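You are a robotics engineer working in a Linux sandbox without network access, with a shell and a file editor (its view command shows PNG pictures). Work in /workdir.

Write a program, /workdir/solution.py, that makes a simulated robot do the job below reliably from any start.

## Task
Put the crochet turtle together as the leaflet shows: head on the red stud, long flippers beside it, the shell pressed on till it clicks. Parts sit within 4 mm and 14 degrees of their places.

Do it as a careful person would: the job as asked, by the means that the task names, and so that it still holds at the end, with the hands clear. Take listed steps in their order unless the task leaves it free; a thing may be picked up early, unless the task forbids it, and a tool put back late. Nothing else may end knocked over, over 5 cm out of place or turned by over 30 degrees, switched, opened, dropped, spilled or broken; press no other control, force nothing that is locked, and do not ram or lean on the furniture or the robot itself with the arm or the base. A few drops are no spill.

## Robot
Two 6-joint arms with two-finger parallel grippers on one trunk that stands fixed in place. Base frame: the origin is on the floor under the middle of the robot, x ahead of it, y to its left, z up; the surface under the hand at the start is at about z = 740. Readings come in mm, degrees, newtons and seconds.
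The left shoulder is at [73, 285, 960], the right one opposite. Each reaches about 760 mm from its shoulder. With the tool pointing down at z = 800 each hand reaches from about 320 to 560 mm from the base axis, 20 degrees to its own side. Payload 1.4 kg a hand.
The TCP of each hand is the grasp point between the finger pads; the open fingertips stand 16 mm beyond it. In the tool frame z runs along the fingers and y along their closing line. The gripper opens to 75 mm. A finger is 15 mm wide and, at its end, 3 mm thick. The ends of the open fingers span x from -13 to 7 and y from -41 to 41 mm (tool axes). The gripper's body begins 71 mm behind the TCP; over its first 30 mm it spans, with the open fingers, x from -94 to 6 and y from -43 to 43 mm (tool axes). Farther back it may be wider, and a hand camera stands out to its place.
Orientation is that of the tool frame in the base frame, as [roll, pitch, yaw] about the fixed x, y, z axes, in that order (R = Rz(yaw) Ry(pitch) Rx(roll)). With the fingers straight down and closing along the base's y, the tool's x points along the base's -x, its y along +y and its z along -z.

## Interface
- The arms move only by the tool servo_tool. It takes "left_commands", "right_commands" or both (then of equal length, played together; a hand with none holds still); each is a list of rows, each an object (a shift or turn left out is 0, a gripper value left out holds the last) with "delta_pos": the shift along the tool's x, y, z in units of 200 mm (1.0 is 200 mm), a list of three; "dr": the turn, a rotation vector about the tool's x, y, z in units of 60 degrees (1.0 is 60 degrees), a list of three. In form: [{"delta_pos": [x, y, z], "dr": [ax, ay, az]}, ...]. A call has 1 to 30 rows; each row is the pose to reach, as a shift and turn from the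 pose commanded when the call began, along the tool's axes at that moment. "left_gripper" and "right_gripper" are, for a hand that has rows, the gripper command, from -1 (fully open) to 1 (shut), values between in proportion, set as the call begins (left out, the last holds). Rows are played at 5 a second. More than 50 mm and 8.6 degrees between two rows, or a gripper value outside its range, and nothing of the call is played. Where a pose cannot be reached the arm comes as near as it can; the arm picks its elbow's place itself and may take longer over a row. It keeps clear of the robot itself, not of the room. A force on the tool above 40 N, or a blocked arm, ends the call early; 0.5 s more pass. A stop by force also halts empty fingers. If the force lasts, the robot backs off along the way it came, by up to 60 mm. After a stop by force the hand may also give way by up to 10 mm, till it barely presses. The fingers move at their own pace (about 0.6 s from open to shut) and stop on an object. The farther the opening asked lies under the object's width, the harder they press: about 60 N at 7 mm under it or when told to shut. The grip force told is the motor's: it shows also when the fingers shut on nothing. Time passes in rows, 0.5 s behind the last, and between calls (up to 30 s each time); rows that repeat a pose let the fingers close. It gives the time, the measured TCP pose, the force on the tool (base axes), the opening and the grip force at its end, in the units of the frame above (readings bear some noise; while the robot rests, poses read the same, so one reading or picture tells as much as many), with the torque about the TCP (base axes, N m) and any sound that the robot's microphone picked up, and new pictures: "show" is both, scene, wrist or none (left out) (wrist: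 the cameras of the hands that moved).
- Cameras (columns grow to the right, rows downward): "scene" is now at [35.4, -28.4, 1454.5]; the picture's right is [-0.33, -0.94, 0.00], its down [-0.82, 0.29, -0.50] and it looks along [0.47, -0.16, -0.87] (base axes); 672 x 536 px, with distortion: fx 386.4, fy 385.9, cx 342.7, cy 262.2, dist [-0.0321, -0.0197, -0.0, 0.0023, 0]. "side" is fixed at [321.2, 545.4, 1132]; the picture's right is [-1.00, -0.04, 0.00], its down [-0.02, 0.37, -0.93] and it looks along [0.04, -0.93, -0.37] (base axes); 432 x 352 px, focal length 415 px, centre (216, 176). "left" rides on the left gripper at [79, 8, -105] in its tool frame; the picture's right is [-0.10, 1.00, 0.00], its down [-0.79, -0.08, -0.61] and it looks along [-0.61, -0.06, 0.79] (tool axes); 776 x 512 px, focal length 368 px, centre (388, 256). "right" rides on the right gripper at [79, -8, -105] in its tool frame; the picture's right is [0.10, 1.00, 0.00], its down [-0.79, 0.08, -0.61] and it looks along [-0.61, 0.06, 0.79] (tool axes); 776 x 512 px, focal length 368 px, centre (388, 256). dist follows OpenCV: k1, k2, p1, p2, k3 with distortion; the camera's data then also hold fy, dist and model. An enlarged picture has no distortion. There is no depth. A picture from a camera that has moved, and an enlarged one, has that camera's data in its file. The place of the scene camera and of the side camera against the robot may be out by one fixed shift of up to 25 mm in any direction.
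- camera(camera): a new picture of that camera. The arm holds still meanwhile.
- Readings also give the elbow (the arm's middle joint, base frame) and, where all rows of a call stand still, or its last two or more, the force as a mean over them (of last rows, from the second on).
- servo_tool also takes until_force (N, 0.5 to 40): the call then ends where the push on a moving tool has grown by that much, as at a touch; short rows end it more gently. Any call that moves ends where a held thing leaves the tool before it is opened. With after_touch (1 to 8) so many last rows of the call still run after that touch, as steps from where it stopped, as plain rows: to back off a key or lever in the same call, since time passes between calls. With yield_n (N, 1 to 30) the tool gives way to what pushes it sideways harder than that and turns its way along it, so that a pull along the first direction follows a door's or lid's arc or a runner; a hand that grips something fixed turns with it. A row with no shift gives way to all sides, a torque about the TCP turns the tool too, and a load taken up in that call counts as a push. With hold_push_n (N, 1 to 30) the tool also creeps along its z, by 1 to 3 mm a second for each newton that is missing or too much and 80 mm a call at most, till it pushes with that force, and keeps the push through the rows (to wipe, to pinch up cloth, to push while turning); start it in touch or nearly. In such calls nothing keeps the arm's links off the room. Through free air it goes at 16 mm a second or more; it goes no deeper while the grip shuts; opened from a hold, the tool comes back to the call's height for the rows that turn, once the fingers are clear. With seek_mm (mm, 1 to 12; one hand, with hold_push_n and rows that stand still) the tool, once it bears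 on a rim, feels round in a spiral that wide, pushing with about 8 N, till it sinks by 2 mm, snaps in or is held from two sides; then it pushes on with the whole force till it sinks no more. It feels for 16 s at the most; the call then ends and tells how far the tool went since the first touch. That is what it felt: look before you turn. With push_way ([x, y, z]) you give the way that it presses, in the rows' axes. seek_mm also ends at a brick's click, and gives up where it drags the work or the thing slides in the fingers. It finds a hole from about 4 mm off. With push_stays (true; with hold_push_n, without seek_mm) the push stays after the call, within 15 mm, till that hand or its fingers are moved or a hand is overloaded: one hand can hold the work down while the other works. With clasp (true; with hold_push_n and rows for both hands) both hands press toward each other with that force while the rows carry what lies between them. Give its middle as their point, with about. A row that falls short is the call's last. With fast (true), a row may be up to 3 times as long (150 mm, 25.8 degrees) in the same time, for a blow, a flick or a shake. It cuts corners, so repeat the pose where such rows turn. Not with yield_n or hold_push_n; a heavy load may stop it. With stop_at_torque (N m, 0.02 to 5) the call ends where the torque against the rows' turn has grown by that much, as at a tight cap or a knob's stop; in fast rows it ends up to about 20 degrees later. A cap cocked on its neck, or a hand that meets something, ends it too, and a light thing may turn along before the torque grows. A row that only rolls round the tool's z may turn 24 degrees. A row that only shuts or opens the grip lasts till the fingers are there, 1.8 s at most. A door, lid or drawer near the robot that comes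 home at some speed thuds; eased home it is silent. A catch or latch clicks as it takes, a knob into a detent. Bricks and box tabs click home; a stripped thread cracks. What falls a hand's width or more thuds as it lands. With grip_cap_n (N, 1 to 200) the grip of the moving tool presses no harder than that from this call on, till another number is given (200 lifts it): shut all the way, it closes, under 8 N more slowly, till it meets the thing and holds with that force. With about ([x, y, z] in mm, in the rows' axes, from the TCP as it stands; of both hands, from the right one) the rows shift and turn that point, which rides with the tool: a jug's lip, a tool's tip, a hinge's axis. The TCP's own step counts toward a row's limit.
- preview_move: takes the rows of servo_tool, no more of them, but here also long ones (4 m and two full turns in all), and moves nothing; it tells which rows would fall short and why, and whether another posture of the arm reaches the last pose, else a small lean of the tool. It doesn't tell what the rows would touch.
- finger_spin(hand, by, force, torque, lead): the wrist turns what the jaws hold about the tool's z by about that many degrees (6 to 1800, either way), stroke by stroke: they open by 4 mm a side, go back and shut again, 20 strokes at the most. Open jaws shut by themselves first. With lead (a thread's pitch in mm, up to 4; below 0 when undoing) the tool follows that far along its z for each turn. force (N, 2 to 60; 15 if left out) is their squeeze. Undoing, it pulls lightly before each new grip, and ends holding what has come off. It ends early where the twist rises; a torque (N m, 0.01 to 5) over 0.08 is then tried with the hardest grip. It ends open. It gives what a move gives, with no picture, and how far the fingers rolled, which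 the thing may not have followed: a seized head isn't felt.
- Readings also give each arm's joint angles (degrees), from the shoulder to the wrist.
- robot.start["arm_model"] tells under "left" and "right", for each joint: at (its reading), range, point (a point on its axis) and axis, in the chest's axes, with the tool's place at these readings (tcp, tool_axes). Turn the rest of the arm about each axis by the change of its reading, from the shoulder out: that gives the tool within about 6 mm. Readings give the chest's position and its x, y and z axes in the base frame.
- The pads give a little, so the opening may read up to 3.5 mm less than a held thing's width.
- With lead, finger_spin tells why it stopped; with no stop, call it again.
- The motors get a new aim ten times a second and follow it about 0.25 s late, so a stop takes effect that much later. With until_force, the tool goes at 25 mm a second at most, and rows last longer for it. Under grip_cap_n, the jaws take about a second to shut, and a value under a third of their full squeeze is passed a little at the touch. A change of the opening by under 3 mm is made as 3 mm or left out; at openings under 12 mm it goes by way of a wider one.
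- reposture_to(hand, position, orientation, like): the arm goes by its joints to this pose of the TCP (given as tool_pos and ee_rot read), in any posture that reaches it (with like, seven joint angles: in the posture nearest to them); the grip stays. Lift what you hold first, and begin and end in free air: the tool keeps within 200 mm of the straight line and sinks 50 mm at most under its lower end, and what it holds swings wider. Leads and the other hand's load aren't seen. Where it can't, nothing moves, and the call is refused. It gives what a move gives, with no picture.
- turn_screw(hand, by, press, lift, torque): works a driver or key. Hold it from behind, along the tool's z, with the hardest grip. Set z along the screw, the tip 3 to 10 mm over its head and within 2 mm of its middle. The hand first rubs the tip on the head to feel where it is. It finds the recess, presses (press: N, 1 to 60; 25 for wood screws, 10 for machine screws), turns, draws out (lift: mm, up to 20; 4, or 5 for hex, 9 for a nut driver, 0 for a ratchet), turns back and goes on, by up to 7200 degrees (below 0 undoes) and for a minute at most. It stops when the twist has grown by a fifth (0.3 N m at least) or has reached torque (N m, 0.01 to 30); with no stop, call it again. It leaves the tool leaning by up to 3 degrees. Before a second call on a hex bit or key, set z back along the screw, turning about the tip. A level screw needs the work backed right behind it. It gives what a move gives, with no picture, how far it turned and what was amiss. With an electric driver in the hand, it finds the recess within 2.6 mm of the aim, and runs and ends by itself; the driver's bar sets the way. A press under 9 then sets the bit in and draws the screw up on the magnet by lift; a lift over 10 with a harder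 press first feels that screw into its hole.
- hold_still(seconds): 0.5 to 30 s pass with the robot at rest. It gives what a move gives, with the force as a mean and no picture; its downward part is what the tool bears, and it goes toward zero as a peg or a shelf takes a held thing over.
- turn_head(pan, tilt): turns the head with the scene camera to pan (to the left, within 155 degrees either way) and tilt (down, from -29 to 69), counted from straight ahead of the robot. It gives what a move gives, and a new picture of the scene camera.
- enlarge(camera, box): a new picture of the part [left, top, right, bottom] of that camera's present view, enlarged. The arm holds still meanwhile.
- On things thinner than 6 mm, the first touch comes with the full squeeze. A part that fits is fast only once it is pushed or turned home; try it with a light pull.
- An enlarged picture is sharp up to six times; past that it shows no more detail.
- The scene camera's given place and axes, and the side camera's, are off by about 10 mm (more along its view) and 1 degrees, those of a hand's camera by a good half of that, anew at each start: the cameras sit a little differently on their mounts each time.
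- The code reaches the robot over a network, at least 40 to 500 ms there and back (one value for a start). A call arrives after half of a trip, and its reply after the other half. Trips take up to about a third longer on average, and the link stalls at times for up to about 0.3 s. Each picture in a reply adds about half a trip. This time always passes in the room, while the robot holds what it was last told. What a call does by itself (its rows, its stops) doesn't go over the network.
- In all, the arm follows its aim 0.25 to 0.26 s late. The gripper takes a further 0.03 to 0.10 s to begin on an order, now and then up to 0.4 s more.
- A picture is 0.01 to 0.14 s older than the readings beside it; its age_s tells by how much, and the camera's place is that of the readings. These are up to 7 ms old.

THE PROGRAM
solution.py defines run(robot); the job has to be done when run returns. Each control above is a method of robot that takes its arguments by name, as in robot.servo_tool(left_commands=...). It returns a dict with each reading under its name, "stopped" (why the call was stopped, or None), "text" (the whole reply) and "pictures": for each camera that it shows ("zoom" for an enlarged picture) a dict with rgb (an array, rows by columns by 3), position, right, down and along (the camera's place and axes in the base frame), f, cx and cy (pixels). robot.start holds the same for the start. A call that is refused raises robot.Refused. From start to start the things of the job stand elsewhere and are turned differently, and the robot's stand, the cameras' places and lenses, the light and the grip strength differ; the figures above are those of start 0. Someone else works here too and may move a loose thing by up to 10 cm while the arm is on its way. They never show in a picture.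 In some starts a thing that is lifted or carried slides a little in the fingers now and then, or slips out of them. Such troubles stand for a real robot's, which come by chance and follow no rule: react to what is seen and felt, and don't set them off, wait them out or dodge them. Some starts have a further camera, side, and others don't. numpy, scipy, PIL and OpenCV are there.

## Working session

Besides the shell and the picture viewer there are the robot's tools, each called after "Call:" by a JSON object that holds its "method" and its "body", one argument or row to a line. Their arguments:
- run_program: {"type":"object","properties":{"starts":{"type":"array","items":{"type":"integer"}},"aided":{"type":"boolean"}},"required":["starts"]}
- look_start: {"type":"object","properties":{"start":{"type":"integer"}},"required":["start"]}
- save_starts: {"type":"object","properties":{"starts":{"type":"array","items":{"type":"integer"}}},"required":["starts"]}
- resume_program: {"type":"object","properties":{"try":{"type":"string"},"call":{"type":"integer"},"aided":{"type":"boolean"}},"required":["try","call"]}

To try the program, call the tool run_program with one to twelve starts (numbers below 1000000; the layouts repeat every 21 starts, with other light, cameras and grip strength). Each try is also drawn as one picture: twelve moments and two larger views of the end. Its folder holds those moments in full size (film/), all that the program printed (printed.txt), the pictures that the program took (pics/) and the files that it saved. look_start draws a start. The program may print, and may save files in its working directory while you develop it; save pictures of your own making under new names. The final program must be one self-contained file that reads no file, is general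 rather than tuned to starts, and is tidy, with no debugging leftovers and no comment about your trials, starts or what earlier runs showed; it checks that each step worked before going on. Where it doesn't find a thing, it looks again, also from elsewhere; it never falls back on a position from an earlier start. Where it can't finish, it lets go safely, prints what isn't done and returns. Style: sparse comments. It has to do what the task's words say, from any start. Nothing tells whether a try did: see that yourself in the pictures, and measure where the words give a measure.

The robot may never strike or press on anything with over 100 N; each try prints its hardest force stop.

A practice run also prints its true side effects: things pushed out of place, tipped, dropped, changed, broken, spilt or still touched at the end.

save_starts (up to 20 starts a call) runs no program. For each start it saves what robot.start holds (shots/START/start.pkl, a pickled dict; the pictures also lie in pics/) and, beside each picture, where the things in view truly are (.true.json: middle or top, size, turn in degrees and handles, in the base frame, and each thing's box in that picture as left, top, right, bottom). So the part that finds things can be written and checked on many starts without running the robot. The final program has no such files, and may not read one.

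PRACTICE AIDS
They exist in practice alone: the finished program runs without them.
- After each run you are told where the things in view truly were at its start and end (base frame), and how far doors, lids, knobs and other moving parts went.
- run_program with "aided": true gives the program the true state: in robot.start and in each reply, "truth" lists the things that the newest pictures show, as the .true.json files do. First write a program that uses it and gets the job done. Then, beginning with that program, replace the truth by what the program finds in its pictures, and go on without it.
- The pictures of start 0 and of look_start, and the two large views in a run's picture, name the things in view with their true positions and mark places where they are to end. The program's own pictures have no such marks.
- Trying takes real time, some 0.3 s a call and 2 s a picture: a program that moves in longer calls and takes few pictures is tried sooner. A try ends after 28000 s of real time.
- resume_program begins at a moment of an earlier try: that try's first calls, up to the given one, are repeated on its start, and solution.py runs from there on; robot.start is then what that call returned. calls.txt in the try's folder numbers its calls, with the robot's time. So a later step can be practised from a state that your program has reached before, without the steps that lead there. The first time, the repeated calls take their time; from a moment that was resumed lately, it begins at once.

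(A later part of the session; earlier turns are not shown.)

```bash
cd /workdir; cat src/f_job.py
```

```text
# The job

STUD_TOUCH, PIN_TOUCH = 11.5, 35
PANS = (-10, -30, 12)
# How far one sighting can be trusted: x, y, z, tilt about x and y, yaw.
NOISE = dict(belly=(1, 1, 1, 0.4, 0.4, 0.5), shell=(1, 1, 1, 1.5, 1.5, 500))
LOOSE = (20, 20, 20, 12, 12, 20)


def region(kind, T, margin):
    points = np.concatenate(MODELS[kind].corners)
    low, high = points.min(0), points.max(0)
    return apply(T, bar(low[0] - margin, high[0] + margin, high[1] + margin, 0, high[2]))


def strayed(kind, off):
    """How far a limb's middle has moved sideways when it is off its place by a pose."""
    return abs(apply(off, Part(kind, np.eye(4)).middle())[1])


def askew(part):
    """Poses in which a part may have come to rest after a fall."""
    if part.kind == "shell":
        tilts = [(0, 0), (18, 0), (-18, 0), (0, 18), (0, -18)]
        return [level(part.pose) @ shift(z=z) @ turn(x, y) for z in (15, 30) for x, y in tilts]
    middle = np.array([GRIPS[part.kind][0], 0, 10])
    tilts = [(0, 0, 12), (0, 14, 5), (0, -14, 5), (40, 0, 3), (-40, 0, 3)]
    return [level(part.pose) @ shift(*middle + [0, 0, z]) @ turn(x, y) @ shift(*-middle) for x, y, z in tilts]


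class Job:
    def __init__(self, robot):
        self.robot = robot
        self.hands = [Hand(robot, "left"), Hand(robot, "right")]
        self.table = self.anchor = self.drift = self.last_belly = self.pan = self.whole = None
        self.filled, self.redone, self.failures = [], set(), defaultdict(Counter)
        self.troubles, self.ready, self.closed = 0, False, False

    # Looking

    def scene_views(self, pan):
        if pan != self.pan:
            self.whole = self.robot.turn_head(pan=pan, tilt=60)["pictures"]["scene"]
            self.pan = pan
        back, fix = inv(told_pose(self.whole)), np.eye(4) if self.anchor is None else self.anchor
        tiles = [apply(back @ shift(y=y), bar(200, 680, 270, TABLE, TABLE)) for y in (-370, 150)]
        pictures = [zoom(self.robot, "scene", self.whole, tile) for tile in tiles]
        return [View(picture, fix @ told_pose(picture)) for picture in pictures]

    def hand_views(self, hand):
        """A picture of the table from above, taken past the fingers."""
        self.travel(hand, shift(330, 0.55 * hand.base[1], 1030) @ turn(y=-10) @ DOWN)
        view = hand.look(apply(hand.pose @ hand.mount, [(-500, -500, 100), (500, 500, 100)]))
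        view.size[1] = view.project(hand.pose, (6, 0, FINGERTIP))[0][1] - 30
        self.park(hand)
        return [view]

    def survey(self):
        """Finds the parts, looking from other places as long as some are missing."""
        pans = np.roll(PANS, -(self.troubles // 2)).tolist()
        table = self.table = Table(self.scene_views(pans[0]), self.filled, self.last_belly)
        for place in pans[1:] + self.hands[::-1]:
            if table.complete():
                break
            debug('LOOK AGAIN', [p.kind for p in table.parts()])  # DEBUG
            table.add(self.hand_views(place) if place in self.hands else self.scene_views(place))
        debug('survey', [(p.kind, p.pose[:2, 3].round().tolist(), round(yaw_of(p.pose))) for p in table.parts(*table.seated.values())], list(table.seated))  # DEBUG
        if not table.belly:
            raise Trouble("the belly wasn't found")
        self.last_belly = level(table.belly.pose)

    def anchor_scene(self):
        """Finds how far the head camera is off, from the belly as a hand sees it."""
        belly = self.table.belly
        hand = min(self.hands, key=lambda hand: norm(hand.base - belly.pose[:3, 3]))
        way = (belly.pose[:3, 3] - hand.base)[:2]
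        spot = hand.base[:2] + way * np.clip(norm(way) - 60, 220, 420) / norm(way)
        self.travel(hand, flat(*spot, np.degrees(np.arctan2(way[1], way[0])), 870) @ DOWN)
        self.sight(hand, belly, 55)
        self.park(hand)
        table = Table(self.scene_views(self.pan), [])
        if table.belly:
            seen, _ = table.match("belly", table.belly.pose, (20, 20, 30, 1, 1, 20))
            if norm((belly.pose - seen)[:3, 3]) < 50:
                self.anchor = shift(*(belly.pose - seen)[:3, 3])
                debug('anchor', self.anchor[:3, 3])  # DEBUG

    def sight(self, hand, part, span=0):
        """Updates a part's pose from the hand's camera; it may be a span away."""
        view = hand.look(region(part.kind, part.pose, 10 + 0.8 * span))
        others = [hand.fingers()]
        if part is self.table.belly:
            others += [(limb.model, limb_at(part.pose, seat).pose) for seat, limb in self.table.seated.items()]
        T, score = view.search(part.model, part.pose, span, others)
        if span and part is not self.table.belly:
            for guess in askew(part):
                if score > 0.55:
                    break
                T, score = max((T, score), view.search(part.model, guess, span, others, LOOSE), key=by_score)
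        debug(' sight', hand.name, part.kind, round(score, 2), six(inv(part.pose) @ T), 'z %.1f tilt %.1f' % (T[2, 3] - TABLE, tilt_of(T)))  # DEBUG
        if score < 0.35:
            raise Trouble(f"the {part.name} isn't where it was seen")
        if part.kind == "shell":
            T = T @ turn(z=yaw_of(part.pose) - yaw_of(T))
        part.pose = hand.learn(part.kind, T, NOISE.get(part.kind, (1, 1, 2, 2, 2, 1)))

    def register(self, sighted, surveyed):
        """Shifts the other parts as a hand's sighting has shifted this one, and corrects the head camera."""
        self.drift = shift(*(sighted.pose - surveyed)[:2, 3])
        self.anchor = shift(*0.25 * self.drift[:2, 3]) @ self.anchor
        for part in self.table.parts(sighted):
            part.pose = self.drift @ part.pose

    def find_load(self, hand, view, others=()):
        """Updates how the load lies in the fingers, where it may have slid or swung."""
        load, others = hand.load, [hand.fingers(), *others]
        spin = 1 if load.kind == "shell" else 5
        T, score = view.fit(load.model, hand.pose @ hand.held, (4, 2.5, 1.5, 0.8), (4, 4, 4, 5, 5, spin), others)
        for swing, x, z in product((0, 12, -12, 25, -25), (0, 8, -8), (0, 8)):
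            if score > 0.7 * hand.clarity:
                break
            guess = hand.pose @ shift(x, 0, z) @ turn(y=swing) @ hand.held
            found = view.fit(load.model, guess, (7, 4, 2.5, 1.5, 0.8), (9, 9, 9, 9, 9, spin), others)
            T, score = max((T, score), found, key=by_score)
        slid = six(inv(hand.pose @ hand.held @ shift(z=14)) @ T @ shift(z=14))  # DEBUG
        debug('   SLID' if norm(slid[:3]) > 3 or norm(slid[3:]) > 4 else '   load', round(score, 2), slid, hand.opening)  # DEBUG
        if score < 0.28:
            raise Trouble(f"the {load.name} wasn't seen in the fingers")
        hand.held, hand.clarity = inv(hand.pose) @ T, (hand.clarity + score) / 2
        return load.model, T

    def check_load(self, hand):
        self.find_load(hand, hand.look(region(hand.load.kind, hand.pose @ hand.held, 12)))

    # Moving

    def travel(self, hand, goal, opening=None):
        """Goes to a pose by the lowest way that keeps clear of everything."""
        points = hand_outline(opening or hand.opening)
        if hand.load:
            points = np.r_[points, apply(hand.held, hand.load.skirt())]
        obstacles = self.table.parts(hand.load)

        def raised(T, height):
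            return T @ shift(z=max(0, TABLE + height - apply(T, points)[:, 2].min()) / T[2, 2])

        routes = []
        for height, detour in product((25, 40, 55, 78, 110), (False, True)):
            a, b = raised(hand.pose, height), raised(goal, height)
            route = [a, hand.drawn_in(a), hand.drawn_in(b), b] if detour else [a, b]
            rows = np.array(hand.path(route, 15))
            swept = hand.outline(rows, points)
            room, spare = self.table.room(swept), hand.spare(rows)
            clear = min(gap(swept, obstacles).min() - 14, room.min() - min(8, room[0] - 2, room[-1] - 2),
                        5 * (spare.min() - min(0, spare[0], spare[-1])))
            routes.append((route, min(clear, 0)))
            if clear >= 0:
                break
        route, clear = max(routes, key=by_score)
        debug(' travel', hand.name, len(routes), round(clear, 1), round(hand.spare(goal)))  # DEBUG
        if clear < -12 and goal is not hand.rest:
            raise Trouble(f"no clear way for the {hand.name} hand was found")
        if norm((route[0] - hand.pose)[:3, 3]) > 5:
            hand.go(route[0], pace=12)
        hand.go(*route[1:], goal, pace=22 if hand.load else 32, opening=opening)

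    def park(self, hand):
        if norm((hand.pose - hand.rest)[:3, 3]) > 40:
            if self.table:
                self.travel(hand, hand.rest, opening=75)
            else:
                hand.go(hand.rest, opening=75)

    def fetch(self, hand, part, grasp):
        """Takes a part up; returns the grasp that was used."""
        def target(back=0):
            return grasp.on(part) @ shift(z=-back)

        hand.calibration.forget(part.kind)
        crowded, surveyed = self.table.crowded(part), part.pose
        self.travel(hand, shift(z=25 * crowded) @ target(STAND_OFF), max(grasp.opening, 55))
        self.sight(hand, part, 30 if self.troubles < 2 else 50)
        self.register(part, part.pose if crowded else surveyed)
        if crowded:
            for other in self.table.neighbours(part, 20):
                with suppress(Trouble):
                    self.sight(hand, other, 20)
            grasp = roomiest(part, grasp, self.table.parts(part), self.failures[part.kind])
            debug(' roomiest', grasp.middle, grasp.cost)  # DEBUG
            self.failures[part.kind][grasp.middle[0]] += 1
        hand.nudge(target(30), pace=10, opening=grasp.opening)
        self.sight(hand, part)
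        hand.settle(target(28), within=(2, 5), tries=2)
        lead = hand.lead
        hand.nudge(target(3), pace=6)
        if (hand.lead - lead)[2] > -7.5 or hand.force[2] < 5:
            hand.settle(target(), within=(1.2, 1))
        debug(' at grasp', six(inv(target()) @ hand.pose), hand.force)  # DEBUG
        if norm((target() - hand.pose)[:3, 3]) > 5:
            raise Trouble(f"the fingers didn't get round the {part.name}")
        hand.grip(0, 7, grip_cap_n=200 if part.kind in ("belly", "shell") else 45)
        debug(' gripped', hand.opening, six(inv(target()) @ hand.pose))  # DEBUG
        if not -8 < hand.opening - grasp.width < 6:
            raise Trouble(f"the grip on the {part.name} failed")
        for each in self.hands:
            each.calibration.forget(part.kind)
        hand.load, hand.held, hand.clarity = part, inv(hand.pose) @ part.pose, 0.65
        hand.taken_at, hand.clicked = hand.pose, False
        hand.nudge(hand.pose @ shift(z=-25), pace=7)
        self.check_load(hand)
        return grasp

    def let_go(self, hand):
        """Opens the fingers and backs away from what they held."""
        load = hand.load
        load.pose = hand.pose @ hand.held
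        hand.grip(hand.opening + 16, 3, grip_cap_n=200)
        hand.load = None
        hand.nudge(hand.pose @ shift(z=-45), pace=9)

    def set_down(self, hand, goal):
        """Lowers the hand over a goal pose of the tool till its load meets the table."""
        def target(height=0):
            points = np.r_[apply(hand.held, np.concatenate(hand.load.model.corners)), hand_outline(hand.opening)]
            return shift(z=TABLE + height - apply(goal, points)[:, 2].min()) @ goal

        self.travel(hand, target(22))
        self.check_load(hand)
        hand.nudge(target(3), pace=6)
        hand.settle(target(-1), within=(3, 1.5), tries=2)
        debug(' set down', six(inv(target()) @ hand.pose), hand.force)  # DEBUG
        if (hand.pose - target())[2, 3] > 7:
            raise Trouble(f"the {hand.load.name} didn't get down to the table")
        self.let_go(hand)

    # Fitting

    def thread(self, hand, place, point, touch, see):
        """Lowers the load till the hole at a point of it slips over a stud or pin that it meets at a height.

        place(height) is the load's pose above its seat. see() refreshes the belly's pose and the load's.
        Steering a load that rests on the stud would drag the belly, so it is lifted for another try.
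        The height of such a touch tells how far the camera misjudges the load's distance.
        """
        def miss():
            return apply(hand.pose @ hand.held, point) - apply(place(0), point) - error

        def hover(height):
            return shift(*probe + error) @ place(touch + height) @ inv(hand.held), apply(hand.held, point)

        error = np.zeros(3)
        for attempt in range(8):
            probe = (attempt > 2) * apply(turn(z=137 * attempt), (1, 0, 0))
            hand.nudge(*hover(10), pace=6)
            for _ in range(3):
                hand.settle(*hover(7.5), (0.9, 2))
                see()
                if norm((miss() - probe)[:2]) < 1.5:
                    break
            lead = hand.lead
            for _ in range(14):
                x, y, z = miss() - probe
                down = 0.5 if touch < z < touch + 6 and np.hypot(x, y) > 1 else 2.8
                hand.creep((-np.clip(x, -2, 2), -np.clip(y, -2, 2), -down))
                see()
                debug('   step', miss(), hand.lead - lead, hand.force)  # DEBUG
                depth = touch - miss()[2]
                if depth > 4.3 and norm(miss()[:2]) < 5:
                    return miss
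                if norm((hand.lead - lead) / (5, 5, 9.5)) > (1 if -1.5 < depth < 2.5 else 1.5):
                    break
            if (hand.lead - lead)[2] < -8.5 and -6 < depth < 1.5:
                sightline = (hand.pose @ hand.mount)[:3, 3] - apply(hand.pose @ hand.held, point)
                error -= 0.8 * depth * sightline / sightline[2]
            debug(' MISSED', error)  # DEBUG
            hand.creep(lead - hand.lead + (0, 0, 15))
        raise Trouble(f"the {hand.load.name} didn't slip into its place")

    def fit_limb(self, hand, seat):
        table, belly, limb = self.table, self.table.belly, hand.load

        def place(height):
            return belly.pose @ seat_pose(seat[1]) @ shift(z=height)

        def see(span=0):
            view = hand.look(np.r_[apply(place(0), bar(-60, 25, 62 + span / 2, 5, 20)),
                                   region(limb.kind, hand.pose @ hand.held, 4)])
            others = [(MODELS[at[0]], limb_at(belly.pose, at).pose) for at in table.seated]
            others.append(self.find_load(hand, view, others + [(belly.model, belly.pose)]))
            B, score = view.search(belly.model, belly.pose, span, others + [hand.fingers()])
            debug('  see %.2f' % score, 'eye', six(inv(B @ seat_pose(seat[1]) @ shift(z=14)) @ others[-1][1] @ shift(z=14)), 'belly', six(inv(belly.pose) @ B))  # DEBUG
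            if score < 0.35:
                raise Trouble("the belly isn't where it was seen")
            belly.pose = hand.learn("belly", B, NOISE["belly"]) if span else B

        self.travel(hand, place(34) @ inv(hand.held))
        see(30 if self.troubles < 2 else 50)
        miss = self.thread(hand, place, EYELET, STUD_TOUCH, see)
        hand.creep((0, 0, -max(miss()[2], 1)), pace=3)
        self.let_go(hand)
        table.seated[seat] = limb
        table.loose.remove(limb)
        if seat not in self.inspect(hand, [seat]):
            raise Trouble(f"the {limb.name} doesn't sit in its place")
        self.filled.append(seat)

    def inspect(self, hand, seats):
        """Measures limbs against the belly; returns how far those that sit on their studs are off their places."""
        belly, found = self.table.belly, {}
        limbs = {seat: limb_at(belly.pose, seat) for seat in self.table.seated}
        view = hand.look(np.concatenate([region("belly", belly.pose, 10)] +
                                        [region(seat[0], limbs[seat].pose, 8) for seat in seats]))
        others = [hand.fingers()] + [(limb.model, limb.pose) for limb in limbs.values()]
        B, score = view.search(belly.model, belly.pose, 10, others)
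        if score < 0.35:
            raise Trouble("the belly isn't where it was seen")
        for seat in seats:
            place = limb_at(B, seat)
            T, limb_score = view.fit(place.model, place.pose, (6, 4, 2.5, 1.5, 0.9), (3, 3, 3, 3, 3, 8),
                                     [hand.fingers(), (belly.model, B)])
            off = inv(place.pose) @ T
            debug(' inspect', seat, '%.2f %.2f' % (score, limb_score), six(shift(z=-14) @ off @ shift(z=14)))  # DEBUG
            if limb_score > 0.2 and norm(apply(off, EYELET) - EYELET) < 5 and norm(rotvec(off)) < 12:
                found[seat] = off
        belly.pose = hand.learn("belly", B, NOISE["belly"])
        return found

    def check_limbs(self, hand):
        """Checks all limbs before the shell covers them; returns them as one model in the belly's frame."""
        offs = self.inspect(hand, SEATS)
        crooked = {seat for seat, off in offs.items() if strayed(seat[0], off) > 3.6} - self.redone
        self.redone |= crooked
        self.filled = [seat for seat in offs if seat not in crooked]
        if self.filled != SEATS:
            raise Trouble("not all the limbs sit in their places")
        return Model([(TINT_NAMES[tint], apply(seat_pose(angle) @ off, corners)) for (kind, angle), off in offs.items()
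                      for tint, corners in zip(MODELS[kind].tints, MODELS[kind].corners)])

    def fit_shell(self, move):
        """The shell hides the belly from the hand's camera, so the limbs serve as marks."""
        hand, shell, belly = move.hand, move.part, self.table.belly

        def place(height):
            return flat(*belly.pose[:2, 3], yaw_of(move.goal), belly.pose[2, 3] + height)

        def see(span=0):
            view = hand.look(apply(belly.pose, lathe([(125, 0)])))
            others = [hand.fingers(), self.find_load(hand, view)]
            B, score = view.search(marks, belly.pose, span, others, (10, 10, 1, 0.3, 0.3, 3))
            debug('  shell %.2f' % score, 'belly', six(inv(belly.pose) @ B), 'rel', six(inv(B) @ others[1][1]))  # DEBUG
            if score < 0.3:
                raise Trouble("the limbs weren't seen round the shell")
            belly.pose = B

        self.travel(hand, place(60) @ move.grasp.pose)
        surveyed = belly.pose
        self.sight(hand, belly, 30 if self.troubles < 2 else 50)
        self.register(belly, surveyed)
        hand.nudge(place(42) @ move.grasp.pose, pace=8)
        marks, sighted = self.check_limbs(hand), belly.pose
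        self.fetch(hand, shell, move.grasp)
        belly.pose = sighted
        self.travel(hand, place(58) @ inv(hand.held))
        see(15)
        lead = hand.lead
        self.press(hand, self.thread(hand, place, np.zeros(3), PIN_TOUCH, see))
        hand.creep((lead - hand.lead) * (0, 0, 1), pace=12)
        if not hand.clicked:
            raise Trouble("the shell didn't click")
        self.let_go(hand)
        view = hand.look(apply(belly.pose, lathe([(125, 0)])))
        T, shell_score = view.search(shell.model, place(RIM_TOP), 10, [hand.fingers()])
        B, score = view.search(marks, belly.pose, 10, [hand.fingers(), (shell.model, T)])
        off = shift(z=-RIM_TOP) @ inv(B) @ T
        debug(' closed %.2f %.2f' % (shell_score, score), six(inv(B) @ T))  # DEBUG
        if min(score, shell_score) > 0.4 and (norm(off[:3, 3]) > 6 or tilt_of(off) > 8):
            raise Trouble("the shell doesn't sit on the belly")
        self.closed = True

    def press(self, hand, miss):
        """Presses the shell down till it clicks or the push has grown too hard."""
        for _ in range(30):
            if hand.clicked or hand.force[2] > 36:
                break
            guided = miss()[2] > RIM_TOP + 3
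            try:
                hand.creep([*-0.7 * miss()[:2] * guided, -4 if guided else -6])
            except Trouble:
                if not hand.clicked:
                    raise
            debug('  press', miss(), hand.force, hand.clicked)  # DEBUG

    # The whole

    def unload(self, hand):
        """Puts a load back where it came from."""
        hand.grip(0, 4)
        if hand.opening < 4:
            hand.load = None
            return
        try:
            self.set_down(hand, hand.taken_at)
        except Trouble:
            if hand.load:
                self.travel(hand, shift(z=30) @ hand.taken_at)
                hand.go(shift(z=4) @ hand.taken_at, pace=5)
                self.let_go(hand)

    def recover(self, hand):
        """Frees a hand of its load and parks it."""
        for attempt in range(4):
            try:
                if hand.load and attempt < 2:
                    self.unload(hand)
                elif hand.load:
                    self.let_go(hand)
                elif hand.pose[2, 3] < TABLE + 70:
                    if hand.shut:
                        hand.grip(hand.opening + 15, 3, grip_cap_n=200)
                    hand.nudge(hand.pose @ shift(z=-45), pace=9)
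                self.park(hand)
                return
            except (Trouble, self.robot.Refused) as trouble:
                print("Trouble:", trouble)

    def prepare(self):
        for hand in self.hands:
            self.park(hand)
        for hand in self.hands:
            if not hand.calibrate():
                hand.go(hand.drawn_in(hand.rest))
                hand.calibrate()
                self.park(hand)
        self.ready = True

    def step(self):
        """Looks at the table and makes one move."""
        if not self.ready:
            self.prepare()
        self.survey()
        if self.anchor is None:
            self.anchor_scene()
            return
        move = Planner(self.table, self.hands, self.failures).next_move()
        debug('MOVE', move.hand.name, move.part.kind, move.grasp.angles, move.goal[:2, 3], round(yaw_of(move.goal)), move.seat)  # DEBUG
        self.filled = [seat for seat, limb in self.table.seated.items() if limb is not move.part]
        self.failures[move.part.kind][move.hand.name, move.grasp.angles] += 1
        if move.seat == "shell":
            self.fit_shell(move)
        else:
            grasp = self.fetch(move.hand, move.part, move.grasp)
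            if move.seat:
                self.fit_limb(move.hand, move.seat)
                self.troubles = 0
            else:
                self.set_down(move.hand, self.drift @ move.goal @ grasp.pose)
        del self.failures[move.part.kind]
        self.park(move.hand)

    def work(self):
        for _ in range(60):
            try:
                self.step()
            except (Trouble, self.robot.Refused) as trouble:
                print("Trouble:", trouble)
                self.troubles += 1
                for hand in self.hands:
                    self.recover(hand)
            if self.closed:
                print("The turtle is finished.")
                return
            if self.troubles > 6:
                break
        print("Not fitted:", ", ".join([NAMES[seat[0]] for seat in SEATS if seat not in self.filled] + ["shell"]))


def run(robot):
    Job(robot).work()
```

```bash
cd /workdir; cat src/d_table.py src/e_plan.py
```

```text
# Surveying the table

# Circles x, radius and height that cover each part.
FOOTPRINTS = dict(head=[(0, 10, 17), (15, 8, 17), (43, 20, 38), (53, 20, 38)],
                  long=[(0, 9, 17), (15, 7, 17), (38, 15, 20), (55, 16, 20), (75, 14, 19)],
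                  short=[(0, 9, 17), (15, 7, 17), (38, 15, 21), (48, 15, 21)],
                  tail=[(0, 9, 17), (15, 7, 17), (33, 11, 17), (46, 9, 16), (59, 6, 13)],
                  belly=[(0, 60, 23), (0, 11, 35)], shell=[(0, 63, 20), (0, 50, 33), (0, 32, 40), (0, 15, 61)])
# Hues of the top view, relative to the table's wood.
HUES = dict(wood=(0, 0), green=(0.57, -0.53), white=(0.22, 0.35), teal=(1.22, 0.34), red=(-1.0, 0.5))
CELL = 2.0
XS, YS = np.arange(140, 780, CELL), np.arange(-700, 460, CELL)
GRID = np.stack(np.broadcast_arrays(XS[:, None], YS, TABLE + 10), -1)
PLATE_FRONT, PLATE_TOP = 186, 852
UPRIGHT = (20, 20, 0.5, 0.3, 0.3, 20)


class Part:
    def __init__(self, kind, pose):
        self.kind, self.pose, self.name, self.model = kind, pose, NAMES[kind], MODELS[kind]

    def circles(self):
        return np.array([[*apply(self.pose, (x, 0, high)), r] for x, r, high in FOOTPRINTS[self.kind]])

    def skirt(self):
        """Points round the part's foot, in its own frame."""
        return np.concatenate([lathe([(r, 0)], x, n=int(6 + r / 3)) for x, r, _ in FOOTPRINTS[self.kind]])

    def middle(self):
        return apply(self.pose, self.skirt()).mean(0)

    def distance(self, points):
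        """How far the nearest of the points keeps from the part's model."""
        points = apply(inv(self.pose), points)
        return min((points @ planes[:, :3].T + planes[:, 3]).max(1).min() for planes in self.model.planes)


def limb_at(belly, seat):
    return Part(seat[0], belly @ seat_pose(seat[1]))


def gap(points, parts):
    """How far each set of points keeps from the parts."""
    least = np.full(points.shape[:-2], 1e3)
    for x, y, top, r in (circle for part in parts for circle in part.circles()):
        across = np.hypot(points[..., 0] - x, points[..., 1] - y) - r
        least = np.minimum(least, np.maximum(across, points[..., 2] - top).min(-1))
    return least


def top_view(views):
    """A mask over GRID for each hue; later pictures cover earlier ones."""
    label = np.full(GRID.shape[:2], -1)
    for view in views:
        q, depth = view.project(np.eye(4), GRID)
        tint = tint_of(view.sample(q))
        seen = view.inside(q) & (depth > 50)
        seen &= tint[..., 0] > np.median(tint[seen][:, 0]) - 2
        core = seen & (abs(GRID[..., 0] - 400) < 130) & (abs(GRID[..., 1]) < 400)
        hue = tint[seen][:, 1:] - np.median(tint[core][:, 1:], axis=0)
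        label[seen] = norm(hue[:, None] - np.array(list(HUES.values())), axis=2).argmin(1)
    return {name: label == i for i, name in enumerate(HUES)}


def share(mask, points):
    """The share of each set of points that falls on the mask."""
    i = np.clip(np.rint((points[..., 0] - XS[0]) / CELL), 0, len(XS) - 1).astype(int)
    j = np.clip(np.rint((points[..., 1] - YS[0]) / CELL), 0, len(YS) - 1).astype(int)
    return mask[i, j].mean(-1)


class Table:
    """The parts in the given views, and the table's bounds: wall, near edge and the leaflets' foot.

    The belly's last known pose stands in for it while other parts hide it or its red stud.
    """

    def __init__(self, views, filled, last_belly=None):
        self.wood = top_view(views)["wood"]
        labels, _ = ndimage.label(ndimage.binary_opening(self.wood, np.ones((5, 5))))
        top = labels == np.bincount(labels.ravel(), labels.ravel() > 0).argmax()
        self.near = np.median(XS[top[:, abs(YS) < 300].argmax(0)])
        self.wall = np.percentile(YS[top[abs(XS - self.near - 160) < 130].argmax(1)], 65)
        self.far = ndimage.grey_opening(ndimage.grey_closing((top * XS[:, None]).max(0), 70), 50)
        self.far[YS < self.wall + 30] = np.interp(self.wall + 30, YS, self.far)
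        self.filled, self.last_belly = filled, last_belly
        self.belly, self.shell, self.seated, self.loose = None, None, {}, []
        self.add(views)

    def add(self, views):
        """Adds the missing parts that these views show."""
        inside = (GRID[..., 0] > self.near) & (GRID[..., 0] < self.far) & (GRID[..., 1] > self.wall)
        self.views, self.masks = views, {name: mask & inside for name, mask in top_view(views).items()}
        self.shell = self.shell or self.find_shell()
        self.belly = self.belly or self.find_belly()
        if self.belly:
            for seat in self.filled:
                limb = limb_at(self.belly.pose, seat)
                green = share(self.masks["green"], apply(limb.pose, lathe([(3, 0), (7, 0)], 43)))
                if green > 0.3 or self.covered(limb):
                    self.seated.setdefault(seat, limb)
            self.loose += self.find_limbs()
        for limb in self.loose:
            if gap(limb.middle()[None], self.parts(limb, self.shell)) < 4:
                limb.pose = shift(z=18) @ level(limb.pose)

    def complete(self):
        return len(self.parts()) == len(SEATS) + 2

    def covered(self, part):
        return bool(self.shell) and gap(apply(part.pose, part.skirt()), [self.shell]) < -15

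    def neighbours(self, part, within):
        skirt = apply(level(part.pose), part.skirt())
        return [other for other in self.parts(part) if gap(skirt, [other]) < within]

    def crowded(self, part):
        """Whether a loose limb lies on another part, or too near one for the usual grasp."""
        return part in self.loose and bool(self.neighbours(part, 8))

    def parts(self, *without):
        parts = [self.belly, self.shell, *self.seated.values(), *self.loose]
        return [part for part in parts if part and part not in without]

    def view_of(self, T):
        return min(self.views, key=lambda view: abs(view.project(T, (0, 0, 0))[0] / view.size - 0.5).max())

    def match(self, kind, T, slack=UPRIGHT):
        return self.view_of(T).fit(MODELS[kind], T, (8, 5, 3, 2, 1.5), slack)

    def disc_of(self, mask, radius, least):
        kernel = cv2.getStructuringElement(cv2.MORPH_ELLIPSE, (int(radius / CELL) * 2 + 1,) * 2)
        cover = cv2.filter2D(mask.astype(np.float32), -1, kernel / kernel.sum())
        return GRID.reshape(-1, 3)[cover.argmax(), :2] if cover.max() > least else None

    def find_belly(self):
        centre = self.disc_of(self.masks["white"] | self.masks["red"], 58, 0.55)
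        if centre is not None:
            poses = [flat(*centre, yaw) for yaw in range(0, 360, 4)]
            stud = lathe([(2, 0), (4, 0), (7, 0)], STUD_RING, n=8)
            red = share(self.masks["red"], np.array([apply(T, stud) for T in poses]))
            if red.max() > 0.1:
                return Part("belly", self.match("belly", poses[red.argmax()])[0])
        if self.last_belly is not None:
            last = Part("belly", self.last_belly)
            if self.covered(last) or centre is not None and norm(centre - last.pose[:2, 3]) < 20:
                return last

    def find_shell(self):
        centre = self.disc_of(self.masks["teal"] & (GRID[..., 1] < 400), 62, 0.55)
        if centre is not None:
            return Part("shell", flat(*self.match("shell", flat(*centre, 0))[0][:2, 3], 0))

    def find_limbs(self):
        """Lays each kind of limb, turned every way, on the green patches."""
        green = self.masks["green"]
        white = self.masks["white"] * np.where(gap(GRID[..., None, :], [self.belly]) < 0, 0.5, 1)
        centres = GRID[::2, ::2][(ndimage.distance_transform_edt(green) * CELL > 5)[::2, ::2]]
        guesses = []
        for kind in dict(SEATS):
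            body = MODELS[kind].corners[0]
            rim = body[ConvexHull(body[:, :2]).vertices] * [1, 1, 0]
            middle = (rim.max(0) + rim.min(0)) / 2
            out = (rim - middle) / norm(rim - middle, axis=1)[:, None]
            tab = np.array([(x, y, 0) for x in (6, 10, 14, 18) for y in (-4, 0, 4)])
            for yaw in range(0, 360, 10):
                def on(mask, points):
                    return share(mask, centres[:, None] + apply(turn(z=yaw), points - middle))
                score = on(green, rim - 2 * out) - on(green, rim + 5 * out)
                score += 0.6 * on(self.masks["red"] if kind == "head" else white, tab)
                guesses += [(score[i], kind, *centres[i, :2], yaw, middle) for i in np.flatnonzero(score > 0.75)]
        limbs, taken = [], [*self.seated.values(), *self.loose]
        for _, kind, x, y, yaw, middle in sorted(guesses, key=lambda guess: -guess[0]):
            wanted = sum(name == kind for name, _ in SEATS) - sum(limb.kind == kind for limb in taken)
            if wanted and gap(np.array([[x, y, TABLE]]), taken) > 3:
                taken.append(Part(kind, flat(x, y, yaw) @ shift(*-middle)))
                limbs.append(Part(kind, level(self.match(kind, taken[-1].pose)[0])))
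        return limbs

    def room(self, points):
        """How far each set of points keeps from the wall, the leaning leaflets and the robot's plate."""
        x, y, z = np.moveaxis(points, -1, 0)
        leaflet = 0.8 * (np.interp(y, YS, self.far) + 0.55 * (z - TABLE) - x)
        plate = np.maximum(x - PLATE_FRONT, z - PLATE_TOP)
        return np.min([y - self.wall - 12, leaflet - 8, plate], axis=(0, -1))


# Planning

# Where each part is gripped: how far along it, its width there, the height of its middle.
GRIPS = dict(head=(47, 42, 14), long=(47, 31, 8), short=(43, 30, 8), tail=(35, 20, 7.5),
             belly=(0, 21, 17.5), shell=(0, 28, 46.5))
FINGERTIP, STAND_OFF = 12.5, 55
LEANS = list(product((0, -15, 15, -30, 30), (0, -12, 12, -23, 23)))
Move = namedtuple("Move", "hand grasp part goal seat", defaults=[None])


class Grasp:
    def __init__(self, kind, yaw=0, pitch=0, roll=0, grip=None, sink=4.5):
        x, self.width, z = grip or GRIPS[kind]
        self.middle = np.array([x, 0, z])
        z += 6 * np.sin(np.radians(abs(pitch))) + self.width / 2 * np.sin(np.radians(abs(roll))) - sink
        self.pose = shift(x, 0, z) @ turn(z=yaw) @ turn(x=roll) @ turn(y=pitch) @ DOWN @ shift(z=-FINGERTIP)
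        self.opening = self.width + (8 if grip else 15)
        self.cost = abs(pitch) / 25 + abs(roll) / 7 + (4.5 - sink) / 5 + abs(x - GRIPS[kind][0]) / 60
        self.kind, self.angles = kind, (yaw, pitch, roll)

    def on(self, part):
        """The tool's pose, which doesn't tilt with a part that lies askew."""
        x, y, z = apply(part.pose, self.middle)
        return flat(x, y, yaw_of(part.pose), z) @ shift(*-self.middle) @ self.pose


def grasps(kind, leans=((0, 0),)):
    yaws = range(0, 360, 20) if kind in ("belly", "shell") else (0, 180)
    return [Grasp(kind, yaw, *lean) for lean in leans for yaw in yaws]


def hand_outline(opening):
    """Points on the fingers, the gripper's body, the camera and the wrist."""
    y = opening / 2
    half = np.array([(-6, y + 3, FINGERTIP), (6, y + 3, FINGERTIP), (0, y, FINGERTIP), (6, y + 8, -13),
                     (-28, y + 8, -13), (-40, y + 14, -29), (-51, y + 20, -45), (6, y + 20, -45), (-70, 30, -39),
                     (-94, 43, -57), (-94, 0, -57), (6, 43, -71), (100, 22, -105), (-44, 50, -166), (-94, 30, -166)])
    return np.r_[half, half * [1, -1, 1]]


def finger_points(opening):
    corners = np.array([np.linspace(finger[0], finger[1], 7) for finger in finger_sections(opening)])
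    return np.r_[corners, (corners + np.roll(corners, 1, axis=2)) / 2].reshape(-1, 3)


def roomiest(limb, grasp, others, failures):
    """Moves a grasp along a crowded limb to where the fingers have room to come down and close."""
    def worth(option):
        tool = option.on(limb)
        swept = apply(tool, np.r_[finger_points(option.opening), finger_points(option.width)])
        room = [part.distance(swept) for part in others]
        room += [swept[:, 2].min() - TABLE, limb.distance(apply(tool, finger_points(option.width + 5)))]
        debug('    option', option.middle[0], round(option.cost, 1), round(min(room[:-2]), 1), np.array(room[-2:]))  # DEBUG
        return min(*room, 2) - option.cost - 1.5 * failures[option.middle[0]]

    grips = [(x, 2 * r, EYELET[2] if x < 20 else grasp.middle[2]) for x, r, _ in FOOTPRINTS[limb.kind]]
    return max((Grasp(limb.kind, *grasp.angles, grip, sink) for grip in grips for sink in (4.5, 1.5, -1.5)), key=worth)


def places(xs, ys, yaws):
    return np.array([flat(*place) for place in product(xs, ys, yaws)])


class Planner:
    """Chooses the next move. Costs count roughly in moves; inf stands for impossible."""

    def __init__(self, table, hands, failures):
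        self.table, self.hands, self.failures = table, hands, failures
        self.todo = [seat for seat in SEATS if seat not in table.seated]

    def cost(self, hand, grasp, poses, obstacles=(), spare_needed=2):
        tools = poses @ grasp.pose
        spare = np.minimum(hand.spare(tools), hand.spare(tools @ shift(z=-STAND_OFF)))
        points = hand.outline(tools, hand_outline(grasp.opening))
        above = hand.outline(tools @ shift(z=-STAND_OFF), hand_outline(grasp.opening))
        clear = np.min([gap(points, obstacles), self.table.room(points), self.table.room(above)], axis=0)
        cost = grasp.cost + np.maximum(0, 14 - spare) / 10 + np.maximum(0, 8 - clear) / 8
        cost += 0.7 * self.failures[grasp.kind][hand.name, grasp.angles]
        return np.where((spare > spare_needed) & (clear > -3), cost, np.inf)

    def ways(self, part, choice):
        """Cost, hand and grasp of the ways to take a part, the best first."""
        pose = shift(z=25 * self.table.crowded(part)) @ part.pose
        ways = [(self.cost(hand, grasp, pose, self.table.parts(part)), hand, grasp)
                for hand in self.hands for grasp in choice]
        return sorted((way for way in ways if way[0] < np.inf), key=lambda way: way[0])

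    def seat_costs(self, bellies, seat, spare_needed=2):
        """For each hand, the cost of filling a seat with the belly at these poses."""
        poses = bellies @ seat_pose(seat[1])
        supported = (poses @ shift(x=50))[..., 0, 3] > self.table.near + 12
        fits = supported & (self.table.room(apply(poses, limb_at(np.eye(4), seat).skirt())) > 0)
        costs = [self.cost(hand, Grasp(seat[0]), poses, (), spare_needed) for hand in self.hands]
        return np.where(fits, costs, np.inf)

    def in_the_way(self, part, bellies, seats):
        """Whether a part lies so near the place of the belly or these limbs that fingers have no room."""
        bodies, fingers = [self.table.belly.skirt()], [self.table.belly.skirt()]
        for seat in seats:
            limb, grasp = limb_at(np.eye(4), seat), Grasp(seat[0])
            bodies.append(apply(limb.pose, limb.skirt()))
            fingers.append(apply(limb.pose @ grasp.pose, hand_outline(grasp.opening)))
        bodies, fingers = (gap(apply(bellies, np.concatenate(points)), [part]) for points in (bodies, fingers))
        return (bodies < 16) | (fingers < 7)

    def relay(self, part, site):
        """Moves a part to a free spot, if possible one from which it can go straight to its seat."""
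        table = self.table
        spots = places(np.arange(table.near + 15, 600, 25), np.arange(table.wall + 40, 400, 25), range(0, 360, 30))
        turtle = [Part("belly", site)] + [limb_at(site, seat) for seat in SEATS]
        obstacles = table.parts(part) + turtle
        skirts = apply(spots, part.skirt())
        free = (skirts[..., 0].min(1) > table.near + 10) & (table.room(skirts) > 12)
        free &= share(table.wood, skirts) > 0.8
        spots, clear = spots[free], gap(skirts[free], obstacles)
        spots, clear = spots[clear > 25], clear[clear > 25]
        ways = self.ways(part, grasps(part.kind, LEANS))[:10]
        if not ways or not len(spots):
            raise Trouble(f"no way to move the {part.name} was found")
        seats = [seat for seat in self.todo if seat[0] == part.kind][:1]
        finishers = self.seat_costs(site, seats[0]) if seats else [
            min(self.cost(hand, grasp, site) for grasp in grasps(part.kind)) for hand in self.hands]
        ready, onward = np.full(len(spots), 20.0), []
        for hand, finish in zip(self.hands, finishers):
            costs = [self.cost(hand, grasp, spots, obstacles, 6) for grasp in grasps(part.kind)]
            ready = np.minimum(ready, finish + (costs[0] if seats else np.min(costs, axis=0)))
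            onward += costs
        value = np.min([ready] + [1.5 + cost + (cost + ready).min() for cost in onward], axis=0)
        value += np.maximum(0, 42 - clear) / 40
        value += sum(norm((spots - T)[:, :2, 3], axis=1) for T in (part.pose, site)) / 600
        totals = np.array([value + cost + self.cost(hand, grasp, spots, obstacles, 6) for cost, hand, grasp in ways])
        i, j = np.unravel_index(totals.argmin(), totals.shape)
        if totals[i, j] == np.inf:
            raise Trouble(f"no free spot for the {part.name} was found")
        return Move(*ways[i][1:], part, spots[j])

    def move_belly(self):
        """Takes the bare belly to where its seats are within reach, after clearing that place."""
        table, belly = self.table, self.table.belly
        if table.seated:
            return self.relay(list(table.seated.values())[-1], belly.pose)
        sites = places(np.arange(table.near + 70, 500, 12), range(-180, 181, 20), range(0, 360, 8))
        costs = np.array([self.seat_costs(sites, seat, 6) for seat in SEATS])
        easiest = costs.min(1)
        total = np.minimum(easiest, 6).sum(0) + easiest[0]
        best = total.argsort()[:1500]
        sites, costs, total = sites[best], costs[..., best], total[best]
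        others = table.parts(belly)
        for part in others:
            own = [i for i, seat in enumerate(SEATS) if seat[0] == part.kind]
            direct = np.zeros(len(sites), bool)
            for _, hand, _ in self.ways(part, [Grasp(part.kind)]):
                direct |= (costs[own, self.hands.index(hand)] < np.inf).any(0)
            total += 0.5 * ~direct + self.in_the_way(part, sites, SEATS) * (0.5 + 0.5 * direct if own else 2)
        total += norm((sites - belly.pose)[:, :2, 3], axis=1) / 300
        ways = self.ways(belly, grasps("belly", LEANS[::5]))[:40]
        totals = np.array([total + cost + self.cost(hand, grasp, sites, (), 6) for cost, hand, grasp in ways])
        if not ways or totals.min() == np.inf:
            raise Trouble("no place for the belly was found")
        i, j = np.unravel_index(totals.argmin(), totals.shape)
        for part in others:
            if self.in_the_way(part, sites[j], []):
                return self.relay(part, sites[j])
        return Move(*ways[i][1:], belly, sites[j])

    def next_move(self):
        table, belly = self.table, self.table.belly.pose
        if any(table.covered(part) for part in table.parts(table.shell)):
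            return self.relay(table.shell, belly)
        if not self.todo:
            return self.shell_move()
        costs = np.array([self.seat_costs(belly, seat, 0.5 if table.seated else 3) for seat in self.todo])
        debug('seat costs', costs.T.round(1).tolist())  # DEBUG
        if costs.min(1).max() == np.inf:
            return self.move_belly()
        seat, finish = self.todo[0], dict(zip(self.hands, costs[0]))
        blockers = [part for part in table.parts(table.belly, *table.seated.values())
                    if self.in_the_way(part, belly, [seat])]
        limbs = [limb for limb in table.loose if limb.kind == seat[0]]
        if not limbs:
            raise Trouble(f"the {NAMES[seat[0]]} wasn't found")
        options = [(cost + finish[hand], Move(hand, grasp, limb, belly, seat))
                   for limb in limbs if set(blockers) <= {limb} and not table.crowded(limb)
                   for cost, hand, grasp in self.ways(limb, [Grasp(seat[0])])]
        cost, move = min(options, key=lambda option: option[0], default=(np.inf, None))
        return move if cost < costs[0].min() + 2 else self.relay((blockers or limbs)[0], belly)

    def shell_move(self):
        shell, belly = self.table.shell, self.table.belly.pose
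        if not shell:
            raise Trouble("the shell wasn't found")
        goals = places(belly[:1, 3], belly[1:2, 3], range(0, 360, 10))
        options = []
        for cost, hand, grasp in self.ways(shell, grasps("shell")):
            rolls = abs(hand.joints(goals @ grasp.pose)[:, 5]) + abs(hand.joints(shell.pose @ grasp.pose)[5])
            totals = cost + self.cost(hand, grasp, shift(z=RIM_TOP) @ goals, (), 4) + rolls / 200
            options.append((totals.min(), Move(hand, grasp, shell, goals[totals.argmin()], "shell")))
        cost, move = min(options, key=lambda option: option[0], default=(np.inf, None))
        return move if cost < 4 else self.relay(shell, belly)
```

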